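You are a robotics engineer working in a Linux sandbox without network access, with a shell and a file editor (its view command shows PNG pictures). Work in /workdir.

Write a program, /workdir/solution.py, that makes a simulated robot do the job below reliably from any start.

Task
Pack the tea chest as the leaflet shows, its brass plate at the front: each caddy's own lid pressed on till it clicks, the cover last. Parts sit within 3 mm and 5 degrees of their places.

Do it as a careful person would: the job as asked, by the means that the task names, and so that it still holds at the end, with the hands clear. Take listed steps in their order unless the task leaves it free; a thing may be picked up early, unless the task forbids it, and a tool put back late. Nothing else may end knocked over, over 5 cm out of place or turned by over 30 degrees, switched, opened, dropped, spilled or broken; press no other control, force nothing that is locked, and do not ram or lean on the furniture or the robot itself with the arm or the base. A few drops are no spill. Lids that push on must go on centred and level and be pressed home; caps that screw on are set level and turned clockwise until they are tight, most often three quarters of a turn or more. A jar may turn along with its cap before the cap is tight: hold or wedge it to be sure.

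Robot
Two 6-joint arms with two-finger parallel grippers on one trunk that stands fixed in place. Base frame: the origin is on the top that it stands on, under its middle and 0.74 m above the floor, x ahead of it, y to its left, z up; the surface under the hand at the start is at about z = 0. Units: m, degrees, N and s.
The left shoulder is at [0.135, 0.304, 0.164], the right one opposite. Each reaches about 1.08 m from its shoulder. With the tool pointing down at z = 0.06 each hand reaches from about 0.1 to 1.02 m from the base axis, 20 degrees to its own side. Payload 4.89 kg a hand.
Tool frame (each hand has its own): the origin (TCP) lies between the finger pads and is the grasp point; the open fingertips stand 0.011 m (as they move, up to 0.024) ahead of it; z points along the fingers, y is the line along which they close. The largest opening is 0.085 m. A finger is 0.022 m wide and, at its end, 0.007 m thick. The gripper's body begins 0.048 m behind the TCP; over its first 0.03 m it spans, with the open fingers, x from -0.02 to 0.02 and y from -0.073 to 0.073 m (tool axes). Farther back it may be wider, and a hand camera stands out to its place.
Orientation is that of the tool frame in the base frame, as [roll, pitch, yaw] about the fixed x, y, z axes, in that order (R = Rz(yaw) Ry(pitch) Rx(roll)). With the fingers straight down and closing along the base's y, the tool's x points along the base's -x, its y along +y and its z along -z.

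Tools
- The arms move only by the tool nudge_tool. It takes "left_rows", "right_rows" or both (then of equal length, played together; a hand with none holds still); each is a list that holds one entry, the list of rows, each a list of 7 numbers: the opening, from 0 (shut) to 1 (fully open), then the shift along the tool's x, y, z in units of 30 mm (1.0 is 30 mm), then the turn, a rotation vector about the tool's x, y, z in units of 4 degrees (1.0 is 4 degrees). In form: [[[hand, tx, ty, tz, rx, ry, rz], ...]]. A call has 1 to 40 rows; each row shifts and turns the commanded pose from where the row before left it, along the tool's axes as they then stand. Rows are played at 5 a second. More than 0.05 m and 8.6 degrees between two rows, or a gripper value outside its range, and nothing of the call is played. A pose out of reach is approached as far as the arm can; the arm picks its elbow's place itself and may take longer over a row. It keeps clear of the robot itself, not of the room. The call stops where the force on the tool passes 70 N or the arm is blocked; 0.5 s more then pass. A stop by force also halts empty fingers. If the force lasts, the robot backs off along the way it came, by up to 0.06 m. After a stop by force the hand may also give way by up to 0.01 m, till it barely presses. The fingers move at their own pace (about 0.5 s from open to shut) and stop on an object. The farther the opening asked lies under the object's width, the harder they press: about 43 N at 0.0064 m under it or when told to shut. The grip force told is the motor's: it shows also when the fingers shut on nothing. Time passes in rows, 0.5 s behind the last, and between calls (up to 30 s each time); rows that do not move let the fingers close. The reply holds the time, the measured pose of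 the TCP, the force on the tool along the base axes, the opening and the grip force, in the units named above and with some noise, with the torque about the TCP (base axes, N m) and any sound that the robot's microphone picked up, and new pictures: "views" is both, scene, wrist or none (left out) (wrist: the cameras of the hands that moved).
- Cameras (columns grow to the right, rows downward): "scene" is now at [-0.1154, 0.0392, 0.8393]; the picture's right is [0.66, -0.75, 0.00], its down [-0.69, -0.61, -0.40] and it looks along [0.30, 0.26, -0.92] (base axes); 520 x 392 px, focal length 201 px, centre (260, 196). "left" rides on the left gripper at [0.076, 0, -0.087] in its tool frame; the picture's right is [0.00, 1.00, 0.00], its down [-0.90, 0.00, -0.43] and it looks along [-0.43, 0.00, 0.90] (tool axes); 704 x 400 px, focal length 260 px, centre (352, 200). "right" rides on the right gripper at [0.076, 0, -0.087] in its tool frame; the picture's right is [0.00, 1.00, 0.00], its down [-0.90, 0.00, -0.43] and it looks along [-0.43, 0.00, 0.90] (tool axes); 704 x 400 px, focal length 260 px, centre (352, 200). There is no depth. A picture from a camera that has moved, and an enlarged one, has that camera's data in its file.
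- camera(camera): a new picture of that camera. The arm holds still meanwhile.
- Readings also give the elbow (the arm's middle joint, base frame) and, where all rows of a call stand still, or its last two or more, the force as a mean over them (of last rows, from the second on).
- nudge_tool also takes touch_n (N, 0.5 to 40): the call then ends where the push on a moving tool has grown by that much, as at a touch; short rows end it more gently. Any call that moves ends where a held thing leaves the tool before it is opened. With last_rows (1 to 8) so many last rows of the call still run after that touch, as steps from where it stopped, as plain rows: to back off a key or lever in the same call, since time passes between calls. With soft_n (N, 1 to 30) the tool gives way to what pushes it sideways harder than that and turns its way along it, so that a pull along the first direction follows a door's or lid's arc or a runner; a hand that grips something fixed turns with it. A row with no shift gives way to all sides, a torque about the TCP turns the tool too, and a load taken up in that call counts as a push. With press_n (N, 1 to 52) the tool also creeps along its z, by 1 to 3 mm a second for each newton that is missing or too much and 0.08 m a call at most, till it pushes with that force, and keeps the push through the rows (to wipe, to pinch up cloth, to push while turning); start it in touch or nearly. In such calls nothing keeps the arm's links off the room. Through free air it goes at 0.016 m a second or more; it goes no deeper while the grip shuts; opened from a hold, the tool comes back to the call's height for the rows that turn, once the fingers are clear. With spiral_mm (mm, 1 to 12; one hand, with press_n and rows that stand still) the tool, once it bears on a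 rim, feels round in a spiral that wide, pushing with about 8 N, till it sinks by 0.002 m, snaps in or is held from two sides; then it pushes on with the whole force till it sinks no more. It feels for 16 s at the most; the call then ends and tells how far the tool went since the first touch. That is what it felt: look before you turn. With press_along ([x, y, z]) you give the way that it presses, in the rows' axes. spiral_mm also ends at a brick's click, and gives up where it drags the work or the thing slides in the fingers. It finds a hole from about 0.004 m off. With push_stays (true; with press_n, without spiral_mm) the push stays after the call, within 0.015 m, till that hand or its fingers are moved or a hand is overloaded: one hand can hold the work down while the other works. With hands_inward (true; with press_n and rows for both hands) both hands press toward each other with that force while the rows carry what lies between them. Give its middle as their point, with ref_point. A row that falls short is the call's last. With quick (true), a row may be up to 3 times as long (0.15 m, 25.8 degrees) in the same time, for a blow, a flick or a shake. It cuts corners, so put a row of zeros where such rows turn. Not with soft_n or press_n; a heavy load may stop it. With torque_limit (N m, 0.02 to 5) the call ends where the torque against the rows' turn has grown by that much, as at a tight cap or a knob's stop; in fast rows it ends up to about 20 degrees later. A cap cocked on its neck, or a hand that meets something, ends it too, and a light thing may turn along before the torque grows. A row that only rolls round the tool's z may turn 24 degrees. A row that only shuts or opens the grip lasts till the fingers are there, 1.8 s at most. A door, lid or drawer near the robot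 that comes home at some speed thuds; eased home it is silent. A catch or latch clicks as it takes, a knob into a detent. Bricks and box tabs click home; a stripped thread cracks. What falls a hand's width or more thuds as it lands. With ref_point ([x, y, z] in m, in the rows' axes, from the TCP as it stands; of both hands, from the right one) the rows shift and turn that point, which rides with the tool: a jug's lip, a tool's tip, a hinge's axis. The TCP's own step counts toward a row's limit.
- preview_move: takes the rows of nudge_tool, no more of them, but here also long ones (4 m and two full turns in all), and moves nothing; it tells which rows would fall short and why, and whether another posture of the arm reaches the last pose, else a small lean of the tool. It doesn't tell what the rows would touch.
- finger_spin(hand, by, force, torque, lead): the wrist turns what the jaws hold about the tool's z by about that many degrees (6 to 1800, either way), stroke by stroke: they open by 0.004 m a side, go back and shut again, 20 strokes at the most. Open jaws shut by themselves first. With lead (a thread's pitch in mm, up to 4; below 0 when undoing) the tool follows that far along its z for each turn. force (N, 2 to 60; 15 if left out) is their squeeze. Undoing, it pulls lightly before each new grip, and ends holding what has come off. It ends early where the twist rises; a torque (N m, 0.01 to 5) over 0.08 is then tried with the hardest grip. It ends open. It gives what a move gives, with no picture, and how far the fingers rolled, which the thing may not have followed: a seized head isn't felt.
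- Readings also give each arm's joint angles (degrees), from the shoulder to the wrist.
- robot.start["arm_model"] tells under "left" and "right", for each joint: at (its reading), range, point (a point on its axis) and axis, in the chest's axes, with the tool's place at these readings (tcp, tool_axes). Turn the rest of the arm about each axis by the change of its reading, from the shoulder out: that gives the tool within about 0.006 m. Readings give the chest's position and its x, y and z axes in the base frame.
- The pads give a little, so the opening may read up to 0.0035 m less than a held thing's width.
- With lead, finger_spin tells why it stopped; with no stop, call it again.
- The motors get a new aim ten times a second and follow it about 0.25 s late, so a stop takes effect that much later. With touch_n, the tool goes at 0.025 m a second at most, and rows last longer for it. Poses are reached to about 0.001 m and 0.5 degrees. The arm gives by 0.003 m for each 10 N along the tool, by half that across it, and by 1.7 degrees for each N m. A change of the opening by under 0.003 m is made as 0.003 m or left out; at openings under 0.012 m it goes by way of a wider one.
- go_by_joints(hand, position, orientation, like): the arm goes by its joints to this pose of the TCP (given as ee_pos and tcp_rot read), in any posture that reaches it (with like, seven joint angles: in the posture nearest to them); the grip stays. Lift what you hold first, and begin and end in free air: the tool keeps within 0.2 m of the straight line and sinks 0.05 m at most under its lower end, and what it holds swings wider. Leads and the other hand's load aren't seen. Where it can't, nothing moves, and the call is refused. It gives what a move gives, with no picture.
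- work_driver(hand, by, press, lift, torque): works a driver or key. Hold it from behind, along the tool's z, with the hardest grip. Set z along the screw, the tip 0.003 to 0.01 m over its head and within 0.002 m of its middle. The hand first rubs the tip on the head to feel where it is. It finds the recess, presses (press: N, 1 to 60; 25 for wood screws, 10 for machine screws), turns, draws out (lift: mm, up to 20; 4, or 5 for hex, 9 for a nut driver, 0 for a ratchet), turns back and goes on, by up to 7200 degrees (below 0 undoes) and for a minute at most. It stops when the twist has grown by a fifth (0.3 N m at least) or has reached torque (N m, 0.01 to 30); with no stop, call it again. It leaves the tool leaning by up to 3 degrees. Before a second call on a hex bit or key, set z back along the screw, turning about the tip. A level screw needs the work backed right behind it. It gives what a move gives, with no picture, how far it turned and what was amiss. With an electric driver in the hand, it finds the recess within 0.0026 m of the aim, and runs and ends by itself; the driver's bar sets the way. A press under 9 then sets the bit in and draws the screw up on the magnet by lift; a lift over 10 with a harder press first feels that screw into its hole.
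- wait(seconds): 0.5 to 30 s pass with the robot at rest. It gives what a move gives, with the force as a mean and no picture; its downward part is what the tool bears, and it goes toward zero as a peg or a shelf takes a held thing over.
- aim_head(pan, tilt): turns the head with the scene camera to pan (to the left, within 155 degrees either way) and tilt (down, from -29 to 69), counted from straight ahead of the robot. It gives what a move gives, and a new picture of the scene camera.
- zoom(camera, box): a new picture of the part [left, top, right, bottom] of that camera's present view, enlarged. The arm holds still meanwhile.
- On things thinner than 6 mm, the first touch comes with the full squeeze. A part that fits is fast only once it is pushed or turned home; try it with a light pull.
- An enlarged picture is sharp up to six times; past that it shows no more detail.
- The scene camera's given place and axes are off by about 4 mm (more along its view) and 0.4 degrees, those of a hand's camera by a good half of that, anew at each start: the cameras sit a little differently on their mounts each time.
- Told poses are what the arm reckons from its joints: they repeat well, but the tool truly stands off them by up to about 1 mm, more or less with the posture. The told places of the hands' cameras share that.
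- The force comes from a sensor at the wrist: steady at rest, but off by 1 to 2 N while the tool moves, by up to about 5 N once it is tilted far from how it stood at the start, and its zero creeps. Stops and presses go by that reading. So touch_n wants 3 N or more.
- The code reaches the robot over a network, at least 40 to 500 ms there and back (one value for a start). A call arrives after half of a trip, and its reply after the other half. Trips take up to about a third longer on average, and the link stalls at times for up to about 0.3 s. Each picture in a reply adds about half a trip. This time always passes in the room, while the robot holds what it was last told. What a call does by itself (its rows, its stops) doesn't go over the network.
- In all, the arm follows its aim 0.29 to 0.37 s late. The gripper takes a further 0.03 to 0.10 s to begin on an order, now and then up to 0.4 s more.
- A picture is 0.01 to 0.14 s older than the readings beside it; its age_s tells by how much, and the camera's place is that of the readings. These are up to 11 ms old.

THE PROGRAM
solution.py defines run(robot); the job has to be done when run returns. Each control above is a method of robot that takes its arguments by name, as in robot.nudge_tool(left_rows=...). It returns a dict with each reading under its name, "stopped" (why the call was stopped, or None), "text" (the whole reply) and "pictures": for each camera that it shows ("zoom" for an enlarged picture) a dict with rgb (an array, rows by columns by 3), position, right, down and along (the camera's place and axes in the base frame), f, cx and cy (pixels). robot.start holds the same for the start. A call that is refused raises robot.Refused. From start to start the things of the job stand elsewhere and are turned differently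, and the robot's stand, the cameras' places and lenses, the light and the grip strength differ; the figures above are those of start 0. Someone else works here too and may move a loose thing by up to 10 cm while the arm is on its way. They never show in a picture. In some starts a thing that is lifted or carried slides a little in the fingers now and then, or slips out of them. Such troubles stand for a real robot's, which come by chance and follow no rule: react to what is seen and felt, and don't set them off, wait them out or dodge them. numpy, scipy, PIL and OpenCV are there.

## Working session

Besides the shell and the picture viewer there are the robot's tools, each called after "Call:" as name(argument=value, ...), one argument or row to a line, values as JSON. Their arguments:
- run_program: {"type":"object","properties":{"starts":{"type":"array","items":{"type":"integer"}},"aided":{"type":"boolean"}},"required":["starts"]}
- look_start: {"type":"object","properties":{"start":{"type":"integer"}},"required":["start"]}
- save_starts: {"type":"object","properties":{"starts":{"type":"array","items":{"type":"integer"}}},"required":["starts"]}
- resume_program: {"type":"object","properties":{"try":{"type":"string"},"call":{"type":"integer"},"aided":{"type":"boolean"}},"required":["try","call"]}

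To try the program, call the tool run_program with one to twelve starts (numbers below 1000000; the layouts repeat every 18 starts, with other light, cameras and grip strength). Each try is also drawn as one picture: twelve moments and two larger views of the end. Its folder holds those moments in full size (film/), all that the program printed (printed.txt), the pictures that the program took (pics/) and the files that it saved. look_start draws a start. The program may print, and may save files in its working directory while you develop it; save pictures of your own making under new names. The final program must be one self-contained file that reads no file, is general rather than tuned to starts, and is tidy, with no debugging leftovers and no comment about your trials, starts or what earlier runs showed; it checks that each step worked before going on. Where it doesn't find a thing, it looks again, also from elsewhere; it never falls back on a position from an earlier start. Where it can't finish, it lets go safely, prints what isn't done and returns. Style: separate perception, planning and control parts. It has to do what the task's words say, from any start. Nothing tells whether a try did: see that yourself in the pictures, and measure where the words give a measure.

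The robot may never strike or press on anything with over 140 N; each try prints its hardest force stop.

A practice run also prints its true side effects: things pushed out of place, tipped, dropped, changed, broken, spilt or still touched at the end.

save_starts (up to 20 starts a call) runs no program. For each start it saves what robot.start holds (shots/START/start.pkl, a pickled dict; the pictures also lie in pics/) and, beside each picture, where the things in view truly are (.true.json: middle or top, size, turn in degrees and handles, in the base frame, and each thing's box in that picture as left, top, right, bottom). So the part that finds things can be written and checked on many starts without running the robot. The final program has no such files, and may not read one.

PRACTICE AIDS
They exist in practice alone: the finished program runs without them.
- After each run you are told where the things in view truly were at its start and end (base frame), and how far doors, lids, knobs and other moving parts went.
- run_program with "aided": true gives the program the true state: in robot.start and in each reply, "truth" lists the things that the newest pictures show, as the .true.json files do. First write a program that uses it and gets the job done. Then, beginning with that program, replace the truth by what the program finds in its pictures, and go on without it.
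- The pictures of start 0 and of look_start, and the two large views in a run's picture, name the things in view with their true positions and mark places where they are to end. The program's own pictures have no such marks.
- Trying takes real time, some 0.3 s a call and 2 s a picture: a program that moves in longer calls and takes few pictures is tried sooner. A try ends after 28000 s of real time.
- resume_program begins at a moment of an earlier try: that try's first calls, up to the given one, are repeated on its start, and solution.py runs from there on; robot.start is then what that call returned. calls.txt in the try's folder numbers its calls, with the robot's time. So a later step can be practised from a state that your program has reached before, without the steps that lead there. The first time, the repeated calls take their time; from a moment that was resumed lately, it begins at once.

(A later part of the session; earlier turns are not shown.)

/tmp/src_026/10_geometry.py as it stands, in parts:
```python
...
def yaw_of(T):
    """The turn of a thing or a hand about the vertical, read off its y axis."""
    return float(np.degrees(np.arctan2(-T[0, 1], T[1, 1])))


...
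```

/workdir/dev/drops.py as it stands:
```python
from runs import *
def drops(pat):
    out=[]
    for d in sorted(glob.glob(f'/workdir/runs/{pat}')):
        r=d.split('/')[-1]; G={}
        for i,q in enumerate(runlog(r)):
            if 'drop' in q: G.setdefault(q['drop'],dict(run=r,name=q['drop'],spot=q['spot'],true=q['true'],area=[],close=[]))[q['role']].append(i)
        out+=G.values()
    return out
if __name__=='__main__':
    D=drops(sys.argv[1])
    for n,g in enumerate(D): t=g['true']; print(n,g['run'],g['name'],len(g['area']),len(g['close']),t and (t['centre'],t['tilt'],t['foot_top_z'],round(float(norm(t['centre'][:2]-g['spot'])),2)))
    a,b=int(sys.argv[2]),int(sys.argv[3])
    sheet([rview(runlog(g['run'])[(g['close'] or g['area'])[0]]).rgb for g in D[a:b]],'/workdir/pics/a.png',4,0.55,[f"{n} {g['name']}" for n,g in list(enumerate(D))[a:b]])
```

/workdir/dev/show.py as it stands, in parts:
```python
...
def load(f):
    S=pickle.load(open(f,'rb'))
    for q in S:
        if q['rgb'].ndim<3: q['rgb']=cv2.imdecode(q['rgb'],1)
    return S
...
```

```bash
cd /workdir; cat src/70_job.py; cat dev/hook.py; cat dev/build.sh
```

```text
# ---------------------------------------------------------------- the job

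SURVEY_SPOTS = [(0.2, 0.2), (0.34, 0.2), (0.2, -0.2), (0.34, -0.2), (0.2, 0.62), (0.34, 0.62),
                (0.34, 0.42), (0.28, 0.0), (0.34, -0.45), (0.42, 0.2), (0.42, -0.2), (0.34, 0.85)]
MAIN_SPOTS = 6
SURVEY_HEIGHT = 0.36
ABOVE_FINGERS = (138, 0, 566, 243)      # the part of a hand's picture that the fingers leave free
ATTEMPTS = 7


@dataclass
class Load:
    """A thing in a hand: where it came from, and its seat in the axes of a named thing or of the table."""
    name: str
    arm: Arm
    grip: Grip
    in_hand: np.ndarray
    origin: np.ndarray
    base: str | None
    seat: np.ndarray
    tries: int = 0

    @property
    def height(self):
        return self.grip.carrying_height


class Job:
    """What is known of the table, and the steps that pack the chest."""

    def __init__(self, robot):
        self.arms = [Arm(robot, "left"), Arm(robot, "right")]
        self.refused = robot.Refused
        self.things = {}
        self.load = None
        self.labels_read = set()
        self.packed = set()     # let go of in the chest
        self.home = set()       # and felt or heard to be right down

    # ------------------------------------------------------------ the arms

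    def other(self, arm):
        return self.arms[arm is self.arms[0]]

    def arms_for(self, *points):
        """Each arm in turn, the better suited first, with the other one out of its way.

        Once the cover is on the arms don't change over: a shoulder could sweep against its knob.
        """
        def trouble(arm):
            distances = [arm.reach.distance(point) for point in points]
            shooing = self.other(arm).reach.station_clear_of(points) > max(self.other(arm).station, 1)
            return (sum(max(0.27 - d, d - 0.84, 0) for d in distances)
                    + 0.02 * (arm is not self.arm) + 0.04 * shooing + 0.3 * arm.holds())

        for arm in [self.arm] if "cover" in self.packed else sorted(self.arms, key=trouble):
            if all(0.11 < arm.reach.distance(point) < 0.97 for point in points):
                self.take(arm, points)
                yield arm

    def take(self, arm, points):
        self.other(arm).park(self.other(arm).reach.station_clear_of(points))
        arm.come_back()
        self.arm = arm

    def visit(self, arm, tools, most=12):
        """Fly to each of these poses that the arm can reach, giving up after so many that it cannot."""
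        for tool in tools:
            if room(hand_at(tool, arm.WIDEST), self.obstacles(arm)) < 0.008 or any(
                    room(thing, [arm.reach.shoulder(tool)]) < 0.003 for thing in self.others()):
                continue
            if not arm.holds():
                arm.opening = arm.WIDEST
            if arm.try_to_fly(tool):
                yield tool
            elif (most := most - 1) == 0:
                return

    def views_from_all_sides(self, arm, thing, yaw=0.0, detail=None, framing=CLOSE):
        """Pictures of a thing from ever new sides, none of them edge-on to the detail that matters."""
        taken = []
        fresh = (tool for tool in viewpoints(arm.reach, thing.middle, yaw, framing)
                 if all(abs(wrap(yaw_of(tool) - before)) > 55 for before in taken)
                 and not edge_on(tool, detail or thing))
        for tool in self.visit(arm, fresh):
            taken.append(yaw_of(tool))
            yield arm.look_at(thing) if framing is CLOSE else arm.picture(ABOVE_FINGERS)

    def calibrate(self, arm):
        """Learn once how this arm's camera sits on its mount, from pictures of the chest."""
        chest = self.things["chest"]
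        if arm.mount_error is not None or arm.reach.distance(chest.place) > 0.97:
            return
        self.take(arm, [chest.place])
        views = list(islice(self.views_from_all_sides(arm, chest), 3))
        found = mount_error_from(views, chest, self.others("chest"))
        if found is None:
            self.lose("chest")
        arm.mount_error = found[0]
        self.note("chest", found[1])

    # ------------------------------------------------------------ knowing where things are

    def others(self, *names):
        return [thing for name, thing in self.things.items() if name not in names]

    def pose_of(self, name):
        return self.things[name].pose if name else np.eye(4)

    def obstacles(self, arm, *but):
        idle = self.other(arm)
        return [*self.others(*but), idle.reach.shoulder(idle.tool)]

    def note(self, name, thing):
        """Keep a thing's new pose. What is packed moves with the chest."""
        if name == "chest":
            change = thing.pose @ inv(self.things[name].pose)
            for packed in self.packed:
                self.things[packed] = self.things[packed].at(change @ self.things[packed].pose)
        self.things[name] = thing

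    def survey(self, spot, yaw):
        """A wide picture from high above a spot, in a list that is empty if no arm gets there."""
        tool = hand_pose((*spot, SURVEY_HEIGHT), yaw)
        for arm in self.arms_for(tool[:3, 3]):
            for _ in self.visit(arm, [tool]):
                return [arm.picture(ABOVE_FINGERS)]
        return []

    def search(self, names, near=None):
        """Look over the table until all these things are found, first round a point if one is given."""
        stations = [] if near is None else [(near[:2], yaw) for yaw in (0, 70, -70)]
        census, found = Census(names, self.others(*names)), {}
        stations += [(spot, yaw) for yaw in (0, 70) for spot in SURVEY_SPOTS]
        for visited, (spot, yaw) in enumerate(stations):
            if len(found) == len(names) and (near is not None or visited >= MAIN_SPOTS):
                break
            for view in self.survey(spot, yaw):
                census.add(view)
            found = census.identify()
        for name, thing in found.items():
            before = self.things.setdefault(name, thing)
            turned = wrap(yaw_of(thing.pose) - yaw_of(before.pose), 180)
            self.note(name, thing.at(upright(*thing.place, yaw_of(before.pose) + turned)))
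            self.labels_read.discard(name)
        if len(found) < len(names):
            raise Setback("not found: " + ", ".join(name for name in names if name not in found))

    def lose(self, name):
        """Search for a thing that is not where it was, and begin the step anew."""
        if self.things[name].kind not in DIVIDERS:
            self.search([name], self.things[name].place)
        raise Setback(f"the {name} was not where it had been")

    def refit(self, view, name, loose, *hiding):
        """Bring a thing's pose up to date from a picture, and tell whether it was there."""
        thing = fit([view], self.things[name], loose, [*self.others(name), *hiding])
        there = thing is not None and thing.support > LEAST_SUPPORT[thing.kind]
        if there:
            self.note(name, thing)
        return there

    def close_views(self, name, yaw=0.0, detail=None, also=()):
        """Pictures of a thing from one side after another, by whichever arm can take them."""
        for arm in self.arms_for(self.things[name].place, *also):
            self.calibrate(arm)
            self.take(arm, [self.things[name].place])
            yield from self.views_from_all_sides(arm, self.things[name], yaw, self.things.get(detail))

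    def find_front(self):
        """Turn the chest's own axes so that its brass plate is at their front."""
        for half_turn in (0, 180):
            chest = self.things["chest"].at(self.things["chest"].pose @ upright(0, 0, 0, half_turn))
            self.things["plate"] = Thing(PLATE, chest.pose)
            view = next(self.close_views("plate", yaw_of(chest.pose)), None)
            del self.things["plate"]
            if view and shows_plate(view, chest):
                self.things["chest"] = chest
                return
        raise Setback("the brass plate was not seen")

    def sort_out_rack(self):
        """Tell the dividers in the rack apart."""
        for view in islice(self.close_views("rack", yaw_of(self.things["rack"].pose)), 3):
            found = dividers_in_rack(view, self.others("rack"))
            if found:
                self.things.update(zip(("rack", *(part.name for part in LEAFLET[:3])), found))
                return
        self.lose("rack")

    def examine(self, part):
        """Look closely at a part: its place, its colour and a caddy's label."""
        name, seen_from = part.name, []
        facing = yaw_of(self.things[name].pose) if part.kind in DIVIDERS else 0
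        for earlier, view in enumerate(islice(self.close_views(name, facing, also=[self.things["chest"].place]), 4)):
            if self.refit(view, name, looseness(4, 4, yaw=0 if part.kind in ROUND else 2)):
                if part.kind in ROUND and not seen_from:
                    self.check_colour(view, part)
                seen_from.append(unit(view.eye - self.things[name].place))
                if part.kind is not CADDY or name in self.labels_read or self.read_label(view, name):
                    return
            elif earlier and not seen_from:
                break
        if not seen_from:
            self.lose(name)
        blank_side = np.degrees(np.arctan2(*np.sum(seen_from, axis=0)[1::-1]))
        self.things[name] = self.things[name].at(upright(*self.things[name].place, blank_side))

    def check_colour(self, view, part):
        thing = self.things[part.name]
        thing.misfits = (thing.misfits + colour_misfits(view, thing)) / 2
        loose = {name: other for name, other in self.things.items()
                 if other.kind is part.kind and name not in self.packed}
        self.things.update(renamed_by_paint(loose))
        self.labels_read -= {name for name in loose if self.things[name] is not loose[name]}
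        if self.things[part.name] is not thing:
            raise Setback("that one has another colour")

    def read_label(self, view, name):
        caddy = self.things[name]
        yaw = label_yaw(view, caddy, self.others(name))
        if yaw is not None:
            self.things[name] = caddy.at(upright(*caddy.place, yaw))
            self.labels_read.add(name)
        return yaw is not None

    # ------------------------------------------------------------ moving things

    def plan(self, name, goals):
        """An arm and a carry that take a thing to one of the goals, or None."""
        thing = self.things[name]
        points = [thing.place, goals[0][:3, 3]]
        for arm in self.arms_for(*points):
            self.calibrate(arm)
            self.take(arm, points)
            for carry in islice(carries(arm.reach, thing, goals, self.obstacles(arm, name)), 40):
                if arm.can_follow(arm.route(carry.pick) + arm.reach.route(carry.pick, carry.drop, carry.grip.carrying_height)):
                    return arm, carry
        return None

    def plan_relay(self, name, yaws):
        """An arm and a carry that take a thing to bare table where it is easier to get at, or None."""
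        thing = self.things[name]
        nearest = [min((arm.reach for arm in self.arms), key=lambda reach: abs(reach.distance(point) - 0.55))
                   for point in (thing.place, self.things["chest"].place)]
        margin = norm(thing.kind.points[:, :2], axis=1).max() + 0.025
        views, tried = [], []
        for place in islice(resting_places(thing, nearest, self.others(name)), 300):
            if not any(view.frames(ring(margin, 0, 8) + place[:3, 3]).all() for view in views):
                views += self.survey(place[:2, 3] + (0.05, 0), 0)
            if all(apart(place, before) > 0.05 for before in tried) and any(
                    is_bare(view, place[:3, 3], margin) for view in views):
                tried.append(place)
                found = self.plan(name, [place @ upright(0, 0, 0, yaw) for yaw in yaws])
                if found or len(tried) == 4:
                    return found
        return None

    def grasp(self, name, arm, carry, base):
        """Close the fingers on a thing, after a last look from just above it."""
        grip, thing = carry.grip, self.things[name]
        arm.opening = grip.opening
        arm.fly(at_height(carry.pick, max(carry.pick[2, 3] + 0.03, 0.105)))
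        along = 0.3 if thing.kind in DIVIDERS else 2
        if not self.refit(arm.look_at(thing), name, looseness(2, along, yaw=0 if thing.kind in ROUND else 1)):
            raise Setback(f"the {name} was not under the hand")
        pick = self.things[name].pose @ grip.tool
        arm.go(at_height(pick, arm.aim[2, 3]))
        arm.go(pick, touch_n=6)
        arm.set_opening(0)
        if not max(grip.width - 0.004, 0.002) < arm.gap < grip.width + 0.003:
            arm.set_opening(grip.opening)
            raise Setback(f"the fingers did not close on the {name}")
        in_hand = centred_between_fingers(inv(arm.tool) @ self.things[name].pose, grip)
        seat = inv(self.pose_of(base)) @ carry.goal
        self.load = Load(name, arm, grip, in_hand, arm.tool @ in_hand, base, seat)

    def fetch(self, part):
        """Take a part in hand for its seat or, if no arm can carry it there, for a better spot on the table."""
        self.examine(part)
        base = part.name.replace("lid", "caddy") if part.kind is LID else "chest"
        seat = self.things[base].pose @ (upright(0, 0, 0.05) if part.kind is LID else part.seat)
        goals = [seat @ upright(0, 0, 0, yaw) for yaw in same_looking_turns(part.kind)]
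        found = (part.kind is not CADDY or part.name in self.labels_read) and self.plan(part.name, goals)
        if found:
            self.grasp(part.name, *found, base)
        elif part.kind not in DIVIDERS and (found := self.plan_relay(part.name, (0, -30, 30))):
            self.grasp(part.name, *found, None)
        else:
            raise Setback("no arm can carry it")

    def bring_over(self, load, goal):
        """Carry the load to where the camera sees both it and its goal, and measure both there."""
        arm, name = load.arm, load.name
        arm.rise(load.height)
        self.take(arm, [goal[:3, 3]])
        above = at_height(goal @ load.grip.tool, load.height + 0.015)
        ahead = shifted(above, *(-0.035 * unit(above[:2, 0])))
        if not any(arm.try_to_fly(tool, load.height) for tool in (ahead, above) if np.isfinite(arm.reach.strain(tool))):
            raise Setback("its goal is out of reach")
        thing = self.things[name].at(arm.tool @ load.in_hand)
        view = arm.look_at(thing, self.things[load.base] if load.base else thing.at(goal))
        held = fit_held(view, thing, arm.tool)
        if held is None:
            raise Setback(f"the {name} was not seen in the hand")
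        self.things[name], load.in_hand = held, inv(arm.tool) @ held.pose
        if load.base == "chest" and not self.refit(view, "chest", looseness(2, 2, 0.7, yaw=1)):
< truncated lines 311-363 >
...       raise Setback("no arm can press it")

    def unpack(self, part):
        self.packed.discard(part.name)
        self.home.discard(part.name)

    def centre(self, part):
        """Shift a caddy to the middle of its cell, by its lid if it has one."""
        thing = self.things[part.name]
        goal = pose(apply(self.things["chest"].pose, part.seat[:3, 3]), thing.pose[:3, :3])
        found = self.plan(part.name, [goal])
        if not found:
            raise Setback("no arm can centre it")
        self.grasp(part.name, *found, "chest")
        self.load.arm.rise(self.load.arm.aim[2, 3] + 0.003)
        self.set_down(goal)

    def offset_from_seat(self, part):
        """How far a packed part lies from its seat, as seen from the first side that shows it; None if none does."""
        for view in islice(self.close_views("chest", 30, part.name), 3):
            if part.kind is COVER or self.refit(view, "chest", looseness(2, 2, 0.7, yaw=1)):
                seat = self.things["chest"].pose @ part.seat
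                self.things[part.name] = self.things[part.name].at(at_height(self.things[part.name].pose, seat[2, 3]))
                across_only = part.kind in DIVIDERS
                if self.refit(view, part.name, looseness(1.5, 0 if across_only else 1.5)):
                    return apart(self.things[part.name].pose, seat)
        return None

    def check_seated(self, part):
        for tolerance in (0.0018, 0.0022, 0.0026):
            offset = self.offset_from_seat(part)
            if offset is not None and offset < (tolerance if part.kind in ROUND else 0.0026):
                return
            if offset is None or part.kind not in ROUND:
                break
            self.centre(part)
        self.unpack(part)
        raise Setback("it was not seen in its seat")

    # ------------------------------------------------------------ the whole job

    def take_stock(self):
        names = ["chest", "rack", *(part.name for part in LEAFLET if part.kind not in DIVIDERS)]
        self.search([name for name in names if name not in self.things])
        self.find_front()
        self.sort_out_rack()

    def install(self, part):
        """Go on with a part from whatever state it is in, until it is seen in its seat."""
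        for _ in range(3):
            if part.name not in self.packed:
                if not self.load:
                    self.fetch(part)
                self.deliver()
        if part.name not in self.packed:
            raise Setback("it did not get to its seat")
        if part.name not in self.home:
            self.press_home(part)
        self.check_seated(part)

    def recover(self):
        """Bring the working hand up into free air, and note it if its load has slipped out."""
        load = self.load
        if load and not load.arm.holds():
            fallen = load.arm.tool @ load.in_hand
            self.things[load.name] = self.things[load.name].at(upright(*fallen[:2, 3], 0, yaw_of(fallen)))
            self.labels_read.discard(load.name)
            self.load = None
        for arm in self.arms:
            arm.rise(self.load.height if arm.holds() and self.load else TRAVEL_HEIGHT)

    def persist(self, title, step, *arguments):
        """Try a step until it works, and tell whether it did."""
        for _ in range(ATTEMPTS):
            try:
                self.recover()
                step(*arguments)
                return True
            except (Setback, self.refused) as setback:
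                print(f"{title}: {setback}")
        return False

    def withdraw(self):
        if self.load:
            self.put_back()
        self.arm.opening = Arm.WIDEST
        self.arm.rise(0.3)

    def pack(self):
        """Follow the leaflet, with a second look at the lids before the cover hides them."""
        lids = [part for part in LEAFLET if part.kind is LID]
        steps = [*LEAFLET[:-1], *lids, LEAFLET[-1]]
        if self.persist("taking stock", self.take_stock):
            while steps and self.persist(steps[0].name, self.install, steps[0]):
                del steps[0]
        self.persist("withdrawing", self.withdraw)
        if steps:
            print("Not done:", ", ".join(part.name for part in LEAFLET if part in steps))
        else:
            print("The tea chest is packed.")


def run(robot):
    Job(robot).pack()


# ======== dev hook ========
import pickle as _pk, traceback as _tb, time as _time
np.set_printoptions(precision=1, suppress=True, linewidth=200)
_LOG = open('log.txt', 'w'); _S = dict(t=0, n=0, pics=0, truth=None, job=None); _SHOTS = []; _T = {}
def _log(*a):
    print(f"[{_S['n']} {_S['t']:.0f}s]", *a, file=_LOG, flush=True)
class _Robot:
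    def __init__(s, r): s.r = r; s.start = r.start; s.Refused = r.Refused
    def __getattr__(s, name):
        f = getattr(s.r, name)
        def call(**k):
            t0, s0 = _time.time(), _S['t']; r = f(**k); _S['n'] += 1; _S['t'] = r.get('time') or _S['t']
            a = _T.setdefault(name + ('/short' if name == 'nudge_tool' and _S['t'] - s0 < 2.6 else ''), [0, 0, 0]); a[0] += 1; a[1] += _time.time() - t0; a[2] += _S['t'] - s0
            if r.get('pictures'): _S['truth'] = r.get('truth'); _S['pics'] += 1; _S['rgb'] = list(r['pictures'].values())[0]['rgb']
            if name == 'preview_move' and 'every row' not in r['text']: _log('   preview', list(k)[0][:1], r['text'][r['text'].find('(row'):][:70])
            if r.get('stopped') or r.get('heard'): _log('   stopped', str(r.get('stopped'))[:110], 'heard', r.get('heard'), 'gap', r.get('left_finger_gap'), r.get('right_finger_gap'))
            return r
        return call
def _p(T): return f"({T[0,3]*1000:.1f},{T[1,3]*1000:.1f},{T[2,3]*1000:.1f} y{yaw_of(T):.1f} t{min(tilt_of(T),180-tilt_of(T)):.1f})"
def _err(t):
    key = {'chest': 'tea chest', 'caddy': 'tea caddy', 'lid': 'caddy lid'}.get(t.kind.name, t.kind.name)
    c = [q for q in _S['truth'] or [] if key in q['name']]
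    if not c: return ''
    q = min(c, key=lambda q: norm(q['centre'] - t.middle))
    return f"err{(t.middle - q['centre']) * 1000} dyaw {wrap(yaw_of(t.pose) - q['yaw'] - 90, 360 if t.kind is CADDY else 180):.1f} TILT {q['tilt']} {q['name'].split()[0]}"
_fit = fit
def fit(view, thing, loose, others=(), pivot=None):
    import sys
    r = _fit(view, thing, loose, others, pivot); who = sys._getframe(1).f_code.co_name
    if who not in ('<listcomp>', 'find_all', 'dividers_in_rack'):
        _log(f"  fit#{len(_SHOTS)-1}", who, thing.kind.name, r and f"{r.support:.2f} {_p(r.pose)} moved{(r.middle - thing.middle) * 1000} {_err(r)}")
        _SHOTS[-1]['fits'].append((thing.kind.name, thing.pose, loose, pivot, r and r.pose, [(o.kind.name, o.pose) for o in others]))
    return r
_picture = Arm.picture
def _pic(s, box):
    v = _picture(s, box)
    _SHOTS.append(dict(jpg=cv2.imencode('.jpg', _S['rgb'][..., ::-1], [cv2.IMWRITE_JPEG_QUALITY, 97, cv2.IMWRITE_JPEG_SAMPLING_FACTOR, cv2.IMWRITE_JPEG_SAMPLING_FACTOR_444])[1] if len(_SHOTS) < 190 else None, packed=set(_S['job'].packed), call=_S['n'], pic=_S['pics'], side=s.side, tcp=s.tool, gap=s.gap, err=s.mount_error, truth=_S['truth'], fits=[], told=v.told_pose, f=v.f, centre=v.centre,
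                       things={n: (t.kind.name, t.pose) for n, t in _S['job'].things.items()}))
    _log(f" picture#{len(_SHOTS)-1}", s.side, _p(s.tool), f"f{v.f:.0f}")
    return v
Arm.picture = _pic
_follow = Arm.follow
def _f(s, poses, **k):
    r = _follow(s, poses, **k)
    if len(poses) > 1 and poses[-1] is poses[-2] or k: _log('      at', _p(s.tool), 'aim', poses[-1][:3, 3] * 1000, 'F', s.force, 'M', np.round(s.torque * 100), *k.values())
    return r
Arm.follow = _f
def _wrap(name):
    f = getattr(Job, name)
    def g(s, *a, **k):
        _log(name, *[getattr(x, 'name', None) or getattr(x, 'side', None) or (x if isinstance(x, str) else '') for x in a])
        try: r = f(s, *a, **k)
        except Setback as e: _log('SETBACK', name, e); raise
        if name == 'plan' and r: _log('  ->', r[0].side, 'pick', _p(r[1].pick), 'drop', _p(r[1].drop), 'w', r[1].grip.width)
        if name == 'grasp': _log('  gap', a[1].gap)
        if name in ('set_down', 'offset_from_seat'): _log('  =>', name, r and round(r * 1000, 1))
        if name == 'read_label': _log('  label', r, _err(s.things[a[1]]))
        return r
    setattr(Job, name, g)
for _n in ('search', 'examine', 'plan', 'plan_relay', 'grasp', 'read_label', 'bring_over', 'check_seated', 'offset_from_seat', 'set_down', 'put_back', 'press_home', 'centre', 'install'):
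    if hasattr(Job, _n): _wrap(_n)
_init = Job.__init__
def _i(s, robot): _S['job'] = s; _init(s, robot)
Job.__init__ = _i
_run = run
def run(robot):
    t0 = _time.time()
    try: _run(_Robot(robot))
    except SystemError: pass
    except Exception: _log(_tb.format_exc()); print(_tb.format_exc()[-200:])
    finally:
        _pk.dump(_SHOTS, open('log.pkl', 'wb'))
        _log({k: [round(x) for x in v] for k, v in _T.items()}); _log('END', sorted(_S['job'].home), f"real {_time.time()-t0:.0f} cpu {_time.process_time():.0f}")
        print(len(_S['job'].home), 'done', f"real {_time.time()-t0:.0f} cpu {_time.process_time():.0f} sim {_S['t']:.0f} calls {_S['n']} pics {_S['pics']}")
#!/bin/bash
cd /workdir; cat src/*.py > solution.py; [ "$1" = dev ] && cat dev/hook.py >> solution.py; python3 -m py_compile solution.py && wc -l solution.py
```

```bash
cd /workdir; sed -n 305,368p src/70_job.py; cat dev/hook_collect.py; cat dev/sub.py; cat dev/t_loc3.py; ls runs | tail -30
```

```text
        view = arm.look_at(thing, self.things[load.base] if load.base else thing.at(goal))
        held = fit_held(view, thing, arm.tool)
        if held is None:
            raise Setback(f"the {name} was not seen in the hand")
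        self.things[name], load.in_hand = held, inv(arm.tool) @ held.pose
        if load.base == "chest" and not self.refit(view, "chest", looseness(2, 2, 0.7, yaw=1)):
            self.lose("chest")
        if held.kind is LID and load.base and not self.refit(view, load.base, looseness(2, 2)):
            self.lose("chest")

    def set_down(self, goal, rims=()):
        """Lower the load to a goal and let go of it. Tell how far above the goal it came to rest."""
        load, arm = self.load, self.load.arm
        arm.go(at_height(goal @ inv(load.in_hand), arm.aim[2, 3]))
        arm.sounds = ""
        height = Feeler(arm, self.things[load.name].kind, load.in_hand, goal).lower(rims)
        arm.go(at_height(arm.aim, arm.tool[2, 3] - 0.0005))
        arm.set_opening(load.grip.release_opening)
        self.things[load.name], self.load = self.things[load.name].at(goal), None
        arm.rise(arm.aim[2, 3] + 0.035)
        return height

    def deliver(self):
        """Take the load to its goal. After two failures it goes back, to be gripped afresh."""
        load = self.load
        load.tries += 1
        if load.tries > 2:
            self.put_back()
            return
        kind = self.things[load.name].kind
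        self.bring_over(load, self.pose_of(load.base) @ load.seat)
        height = self.set_down(self.pose_of(load.base) @ load.seat, RIMS[kind] if load.base else ())
        if load.base:
            self.packed.add(load.name)
            if load.arm.heard_click() or (kind is not LID and height < SEATED_WITHIN) or kind is CADDY:
                self.home.add(load.name)

    def put_back(self):
        load, arm = self.load, self.load.arm
        self.take(arm, [load.origin[:3, 3]])
        arm.fly(at_height(load.origin @ inv(load.in_hand), load.height), load.height)
        self.set_down(load.origin, RIMS[RACK] if self.things[load.name].kind in DIVIDERS else ())

    def press_home(self, part):
        """Press a lid until it clicks, or push another part down until its top is where it belongs."""
        thing = self.things[part.name]
        top = apply(thing.pose, (0, 0, part.kind.points[:, 2].max()))
        for arm in self.arms_for(top):
            for tool in pressing_poses(arm.reach, top, yaw_of(arm.tool))[:12]:
                lift = 0.02 if part.kind is LID else 0.035
                if arm.try_to_fly(shifted(tool, dz=lift), tool[2, 3] + lift):
                    height = press_down(arm, tool, (15, 25, 35, 45, 52) if part.kind is LID else (10,))
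                    arm.rise()
                    if arm.heard_click() if part.kind is LID else height < SEATED_WITHIN:
                        self.home.add(part.name)
                        return
                    self.unpack(part)
                    raise Setback("it did not go home")
        raise Setback("no arm can press it")

    def unpack(self, part):
        self.packed.discard(part.name)
        self.home.discard(part.name)


# ======== drop collection ========
_GONE = []; _rng = None; _install = Job.install; _DROPPED = set()
def _drop(job, part):
    if part.kind is LID and part.name.replace('lid', 'caddy') in _DROPPED:
        c = part.name.replace('lid', 'caddy'); job.things[c] = Thing(CADDY, job.things['chest'].pose @ at_height(part.seat, FLOOR))
    job.fetch(part); load = job.load; arm = load.arm
    goal = job.pose_of(load.base) @ load.seat
    up = at_height(arm.aim, load.height)
    poses = line(arm.aim, up) + [t for leg in arm.reach.route(up, at_height(goal @ load.grip.tool, load.height + .015), load.height) for t in leg]
    k = _rng.integers(1, len(poses)); poses = (poses + [poses[-1]] * 2)[:k + 2]
    rows = arm.rows(poses); rr = list(rows.values())[0][0]
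    for r in rr[k - 1:]: r[0] = (load.grip.width + 0.008) / 0.085
    arm.opening = load.grip.width + 0.008
    arm.read(arm.robot.nudge_tool(**rows)); arm.aim, arm.aim_known = arm.tool, False; job.load = None
    _DROPPED.add(part.name); old = job.things.pop(part.name); spot = arm.tool[:2, 3].copy(); arm.rise()
    _log('DROP', part.name, k, 'of', len(poses), spot)
    n = len(_SHOTS)
    ghost = Thing(CADDY, upright(*spot))
    for a in job.arms_for(ghost.place):
        job.calibrate(a); job.take(a, [ghost.place]); n = len(_SHOTS)
        list(islice(job.views_from_all_sides(a, ghost, framing=WIDE), 3)); break
    key = part.name.replace('first ', '').replace('second ', '').replace(' caddy', ' tea caddy').replace(' lid', ' caddy lid')
    seen = [q for s in _SHOTS[n:] for q in s['truth'] if key in q['name'] and all(norm(np.subtract(q['centre'], o)) > .012 for o in _GONE + [o.middle for o in job.things.values() if o.kind is part.kind])]
    _GONE.extend(q['centre'] for q in seen[:1])
    for s in _SHOTS[n:]: s.update(drop=part.name, spot=spot, role='area', true=seen[0] if seen else None)
    _log('  fell', seen[:1])
    if seen:
        n = len(_SHOTS); ghost = Thing(part.kind, pose(np.array(seen[0]['centre']) - part.kind.middle))
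        for a in job.arms_for(ghost.place):
            job.calibrate(a); job.take(a, [ghost.place]); n = len(_SHOTS)
            list(islice(job.views_from_all_sides(a, ghost), 3)); break
        for s in _SHOTS[n:]: s.update(drop=part.name, spot=spot, role='close', true=seen[0])
def _inst(job, part):
    global _rng
    _rng = _rng or np.random.default_rng(int(abs(job.things['chest'].place[0]) * 1e7))
    if part.name in _DROPPED or part.name in job.packed and part.name in job.home: return
    if part.kind not in DIVIDERS and _MODE == 'div': raise SystemError
    p = {LONG: .6, SHORT: 1 if _DROPPED else .8}.get(part.kind) if _MODE == 'div' else {CADDY: .45, LID: 1 if part.name.replace('lid', 'caddy') in _DROPPED else .6, COVER: 1}.get(part.kind, 0)
    if part.name not in job.packed and not job.load and _rng.random() < p: _drop(job, part)
    else: _install(job, part)
Job.install = _inst
P,F,L,C,J,K,G,S=['/workdir/src/'+n+'.py' for n in ('40_perception','45_finding','50_planning','60_control','70_job','30_kit','10_geometry','20_shapes')]
def sub(f,a,b):
    s=open(f).read(); assert s.count(a)==1,(f,s.count(a),a); open(f,'w').write(s.replace(a,b))
from t_loc import *
RES={}; extra={}
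def desc(b,tc):
    M=find_anyhow.M
    if not b: return f'none {max(M.values(),default=0):.2f}'
    wrong=[m for t,m in M.items() if norm(t.middle-b.middle)>.008]; flip=[m for t,m in M.items() if norm(t.middle-b.middle)<.015 and t.pose[:3,2]@b.pose[:3,2]<-.8]
    return f"m{max(M.values()):.2f} s{b.support:.2f} e{norm(b.middle-tc)*1000:3.0f} t{tilt_of(b.pose):3.0f} n{max(wrong,default=0):.2f} f{max(flip,default=0):.2f}"
for n in eval(sys.argv[1]):
    g=D[n]; Lg=runlog(g['run']); kind=kind_of(g['name']); tc=np.array(g['true']['centre']); out=[]; b=None
    for role,spot,rad in (('area',np.r_[g['spot'],0],.2),('close',tc+(.004,-.003,0),.05)):
        vs=[rview(Lg[i]) for i in g[role]]; W=rthings(Lg[g[role][0]]); packed=Lg[g[role][0]]['packed']; astray=[]
        if len(vs)<2: out.append('few'); continue
        W.update(extra.get(g['run'],{}))
        for k in list(W):
            if k not in packed and sum(v.shows(W[k].points).mean()>.8 for v in vs)>=2 and W[k].stands:
                f=fit(vs,W[k],looseness(3,3,yaw=0 if W[k].kind in ROUND else 2),[t for j,t in W.items() if j!=k])
                if f and f.support>LEAST_SUPPORT.get(W[k].kind,.55): W[k]=f
                else: astray.append(k)
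        lost=b if b and norm(b.middle-tc)<.02 else Thing(kind,upright(*spot[:2]))
        b=find_anyhow(vs,lost,paint_of(g['name']),rad,[t for k,t in W.items() if k not in astray]); out.append(desc(b,tc)+' '+','.join(a[:3]+a.split()[-1][0] for a in astray))
    if b: extra.setdefault(g['run'],{})[g['name']]=b; RES[n]=(g['name'],b.pose,{k:(t.kind.name,t.pose) for k,t in W.items()},packed)
    print(n,g['name'][:7],f"t{g['true']['tilt']}",' | '.join(out),flush=True)
pickle.dump(RES,open(sys.argv[2],'wb'))
025_start21
025_start25
025_start26
025_start28
026_start18
026_start20
026_start30
026_start31
026_start32
026_start34
027_start30
028_start22
029_start19
029_start20
029_start21
029_start23
029_start24
029_start25
029_start26
029_start27
029_start28
029_start29
030_start19
030_start20
030_start22
030_start24
030_start25
030_start27
030_start28
030_start35
```

```bash
cd /workdir; cat dev/t_loc.py | head -40 | cut -c1-220; cat dev/runs.py | cut -c1-200; ls shots | head -40 | tr '\n' ' '; python3 - <<'E' | cut -c1-200
import json,glob
for s in sorted(glob.glob('/workdir/shots/*'),key=lambda p:int(p.split('/')[-1])):
    T={}
    for f in glob.glob(s+'/**/*.true.json',recursive=True):
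        d=json.load(open(f)); d=d if isinstance(d,list) else d.get('things',d)
        for q in d: T[q['name']]=q
    c=[q for n,q in T.items() if 'chest' in n and 'cover' not in n]
    l=[(n,q.get('centre'),q.get('size')) for n,q in T.items() if 'leaf' in n]
    xs=[q['centre'][0] for n,q in T.items() if 'caddy' in n]
    print(s.split('/')[-1], c and c[0]['centre'], l, xs and (min(xs),max(xs)))
E
```

```text
from drops import *
D=drops('029*')+drops('028*')+drops('030*')
def kind_of(n): return LONG if 'long' in n else SHORT if 'short' in n else KINDS[n.split()[-1]]
def paint_of(n): return PAINTS.get(n.split()[0],PALE_WOOD)
if __name__=='__main__':
  ims=[];labs=[]
  for n in range(int(sys.argv[1]),min(len(D),int(sys.argv[2]))):
    g=D[n]; Lg=runlog(g['run']); vs=[rview(Lg[i]) for i in g['area']]; known=list(rthings(Lg[g['area'][0]]).values()); kind=kind_of(g['name'])
    t0=time.time(); R=list(islice(rough_poses(vs,kind,paint_of(g['name']),g['spot'],known),5)); t1=time.time()
    Fi=[fit_freely(vs,r,known) for r in R]
    tc=np.array(g['true']['centre'])
    print(n,g['name'][:10],f"t{g['true']['tilt']}",' | '.join(f"{r.support:.2f} {f.support:.2f} e{norm(f.middle-tc)*1000:.0f}" for r,f in zip(R,Fi) if f),flush=True)
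from core import *
KINDS={k.name:k for k in (CHEST,PLATE,RACK,FULL_RACK,LONG,SHORT,CADDY,LID,COVER)}
_C={}
def runlog(run):
    if run not in _C:
        d=glob.glob(f'/workdir/runs/{run}')[0]
        L=pickle.load(open(d+'/log.pkl','rb')); P=sorted(glob.glob(d+'/pics/*_zoom.png'),key=lambda p:int(p.split('/')[-1].split('_')[0]))
        for q,p in zip(L,P): q['file']=p
        _C[run]=L
    return _C[run]
def rview(q):
    rgb=(cv2.imdecode(q['jpg'],1) if q.get('jpg') is not None else cv2.imread(q['file']))[...,::-1].copy(); T=q['told']
    pic=dict(rgb=rgb,position=T[:3,3],right=T[:3,0],down=T[:3,1],along=T[:3,2],f=q['f'],cx=q['centre'][0]+.5,cy=q['centre'][1]+.5)
    v=View(pic,hand_at(q['tcp'],q['gap']),np.zeros(6) if q['err'] is None else q['err']); v.rgb=rgb
    return v
def rthings(q): return {n:Thing(KINDS[k],p) for n,(k,p) in q['things'].items() if k in KINDS}
def show(items,cols=3,scale=0.8):
    sheet([rview(runlog(r)[i]).rgb for r,i in items],'/workdir/pics/a.png',cols,scale,[f"{r} #{i}" for r,i in items])
0 1 10 11 12 13 14 15 16 17 2 3 4 5 6 7 8 9 0 [] [] (0.061, 0.392)
1 [] [] (0.122, 0.457)
2 [] [] (0.108, 0.445)
3 [] [] (0.114, 0.442)
4 [] [] (0.135, 0.456)
5 [] [] (0.118, 0.447)
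6 [] [] (0.067, 0.447)
7 [] [] (0.091, 0.448)
8 [] [] (0.135, 0.488)
9 [] [] (0.177, 0.511)
10 [] [] (0.075, 0.447)
11 [] [] (0.143, 0.478)
12 [] [] (0.151, 0.484)
13 [] [] (0.129, 0.442)
14 [] [] (0.207, 0.505)
15 [] [] (0.147, 0.502)
16 [] [] (0.094, 0.45)
17 [] [] (0.119, 0.458)
```

```bash
cd /workdir/dev; python3 - <<'E' | cut -c1-200
from runs import *
import glob
seen={}
for d in sorted(glob.glob('/workdir/runs/0[23]*_start*')):
    if not os.path.exists(d+'/log.pkl'): continue
    s=int(d.split('start')[1])%18
    if s in seen: continue
    try: L=pickle.load(open(d+'/log.pkl','rb'))
    except Exception: continue
    T=next((q['things'] for q in L if 'things' in q and 'long divider' in q['things']),None)
    if not T: continue
    seen[s]=1
    c=T['chest'][1]; P=np.array([p[:2,3] for n,(k,p) in T.items()])
    print(s,d.split('/')[-1],'chest',np.round(c[:2,3],3),round(yaw_of(c)),'xmax-cx',round(P[:,0].max()-c[0,3],3),'xmin',round(P[:,0].min(),3),'y',np.round([P[:,1].min(),P[:,1].max()],2),'rack',np.round(T['rack'][1][:2,3],2),round(yaw_of(T['rack'][1])),'cover',np.round(T['cover'][1][:2,3],2))
E
ls /workdir/shots/9 /workdir/shots/9/pics
```

```text
/workdir/shots/9:
pics
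start.pkl

/workdir/shots/9/pics:
000_left.json
000_left.png
000_left.true.json
000_right.json
000_right.png
000_right.true.json
000_scene.json
000_scene.png
000_scene.true.jsonTraceback (most recent call last):
  File "<stdin>", line 5, in <module>
NameError: name 'os' is not defined. Did you forget to import 'os'?
```

Call:
look_start(
  start=6,
)

```text
time: 0.0
left_ee_pos: [0.5368, 0.1627, 0.268]
left_tcp_rot: [-180.0, 0.0, -180.0]
left_wrist_force: [0.0, 0.0, 0.0]
left_wrist_torque: [0.0, 0.0, 0.0]
left_finger_gap: 0.0851
left_grasp_force: 0.1
left_joint angles: [14.0, 5.4, 0.0, 95.9, 101.3, 90.0, 14.0]
left_elbow: [0.0971, 0.403, 0.587]
right_ee_pos: [0.5285, -0.1884, 0.2751]
right_tcp_rot: [-180.0, 0.0, -180.0]
right_wrist_force: [0.0, 0.0, 0.0]
right_wrist_torque: [0.0, 0.0, 0.0]
right_finger_gap: 0.0851
right_grasp_force: 0.1
right_joint angles: [11.5, 2.7, 0.0, 97.8, 100.4, 90.0, 11.5]
right_elbow: [0.0782, -0.4091, 0.5891]
chest position: [0.0001, -0.0001, 0.1641]
chest axes: [[1.0, 0.0, 0.0], [0.0, 1.0, 0.0], [0.0, 0.0, 1.0]]
head pan, tilt: [-8.0, 64.1]
pictures: runs/031_start6/pics/000_scene.png, runs/031_start6/pics/000_right.png, runs/031_start6/pics/000_left.png
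```

View /workdir/runs/031_start6/pics/000_scene.png

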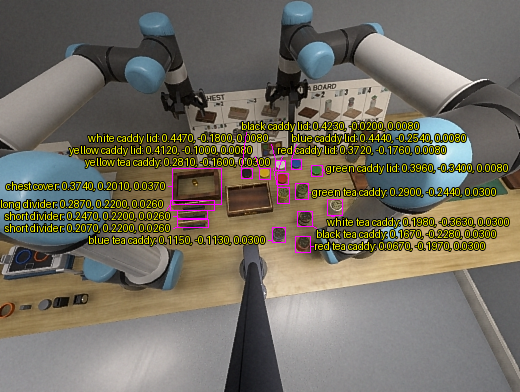

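```bash
cd /workdir/dev; python3 - <<'E' | cut -c1-200
from runs import *
import glob,os
seen={}
for d in sorted(glob.glob('/workdir/runs/0[23]*_start*')):
    if not os.path.exists(d+'/log.pkl'): continue
    s=int(d.split('start')[1])%18
    if s in seen: continue
    try: L=pickle.load(open(d+'/log.pkl','rb'))
    except Exception: continue
    T=next((q['things'] for q in L if 'things' in q and 'long divider' in q['things']),None)
    if not T: continue
    seen[s]=1
    c=T['chest'][1]; P=np.array([p[:2,3] for n,(k,p) in T.items()])
    print(s,d.split('/')[-1],'chest',np.round(c[:2,3],3),round(yaw_of(c)),'xmax-cx',round(P[:,0].max()-c[0,3],3),'xmin',round(P[:,0].min(),3),'y',np.round([P[:,1].min(),P[:,1].max()],2),'rack',np.round(T['rack'][1][:2,3],2),round(yaw_of(T['rack'][1])),'cover',np.round(T['cover'][1][:2,3],2))
E
```

```text
4 020_start4 chest [ 0.29 -0.02] 0 xmax-cx 0.17 xmin 0.138 y [-0.34  0.22] rack [0.25 0.22] 0 cover [0.4  0.22]
7 020_start7 chest [0.29 0.44] 0 xmax-cx 0.158 xmin 0.09 y [0.13 0.67] rack [0.25 0.67] 0 cover [0.38 0.65]
0 021_start0 chest [0.24 0.38] 0 xmax-cx 0.158 xmin 0.063 y [0.03 0.67] rack [0.2  0.62] 0 cover [0.34 0.67]
1 021_start1 chest [0.29 0.39] 0 xmax-cx 0.17 xmin 0.121 y [0.02 0.62] rack [0.25 0.62] 0 cover [0.41 0.61]
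10 021_start10 chest [ 0.29 -0.01] -1 xmax-cx 0.159 xmin 0.074 y [-0.35  0.22] rack [0.25 0.22] 0 cover [0.39 0.22]
11 021_start11 chest [0.34 0.04] 0 xmax-cx 0.145 xmin 0.141 y [-0.3   0.29] rack [0.3  0.27] 0 cover [0.43 0.29]
12 021_start12 chest [0.34 0.04] 0 xmax-cx 0.15 xmin 0.153 y [-0.32  0.27] rack [0.3  0.27] 0 cover [0.44 0.26]
2 021_start2 chest [0.28 0.39] 0 xmax-cx 0.16 xmin 0.106 y [0.05 0.65] rack [0.25 0.62] 0 cover [0.39 0.65]
3 021_start3 chest [ 0.29 -0.01] 0 xmax-cx 0.155 xmin 0.115 y [-0.38  0.25] rack [0.25 0.22] 0 cover [0.39 0.25]
5 021_start5 chest [ 0.29 -0.01] 0 xmax-cx 0.16 xmin 0.118 y [-0.35  0.33] rack [0.25 0.22] 0 cover [0.38 0.33]
6 021_start6 chest [ 0.29 -0.02] 0 xmax-cx 0.164 xmin 0.07 y [-0.37  0.22] rack [0.25 0.22] 0 cover [0.38 0.2 ]
8 021_start8 chest [0.34 0.04] 0 xmax-cx 0.155 xmin 0.137 y [-0.32  0.27] rack [0.3  0.27] 0 cover [0.44 0.26]
9 021_start9 chest [0.34 0.43] 0 xmax-cx 0.193 xmin 0.176 y [-0.16  0.67] rack [0.3  0.67] 0 cover [0.43 0.67]
13 026_start31 chest [0.29 0.43] 0 xmax-cx 0.157 xmin 0.131 y [0.08 0.68] rack [0.25 0.67] 0 cover [0.41 0.68]
14 026_start32 chest [0.34 0.03] 0 xmax-cx 0.17 xmin 0.209 y [-0.32  0.27] rack [0.3  0.27] 0 cover [0.45 0.26]
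16 026_start34 chest [ 0.29 -0.01] 0 xmax-cx 0.163 xmin 0.095 y [-0.34  0.22] rack [0.25 0.22] 0 cover [0.38 0.21]
17 030_start35 chest [ 0.29 -0.01] 0 xmax-cx 0.17 xmin 0.121 y [-0.37  0.24] rack [0.25 0.22] 0 cover [0.41 0.24]
```

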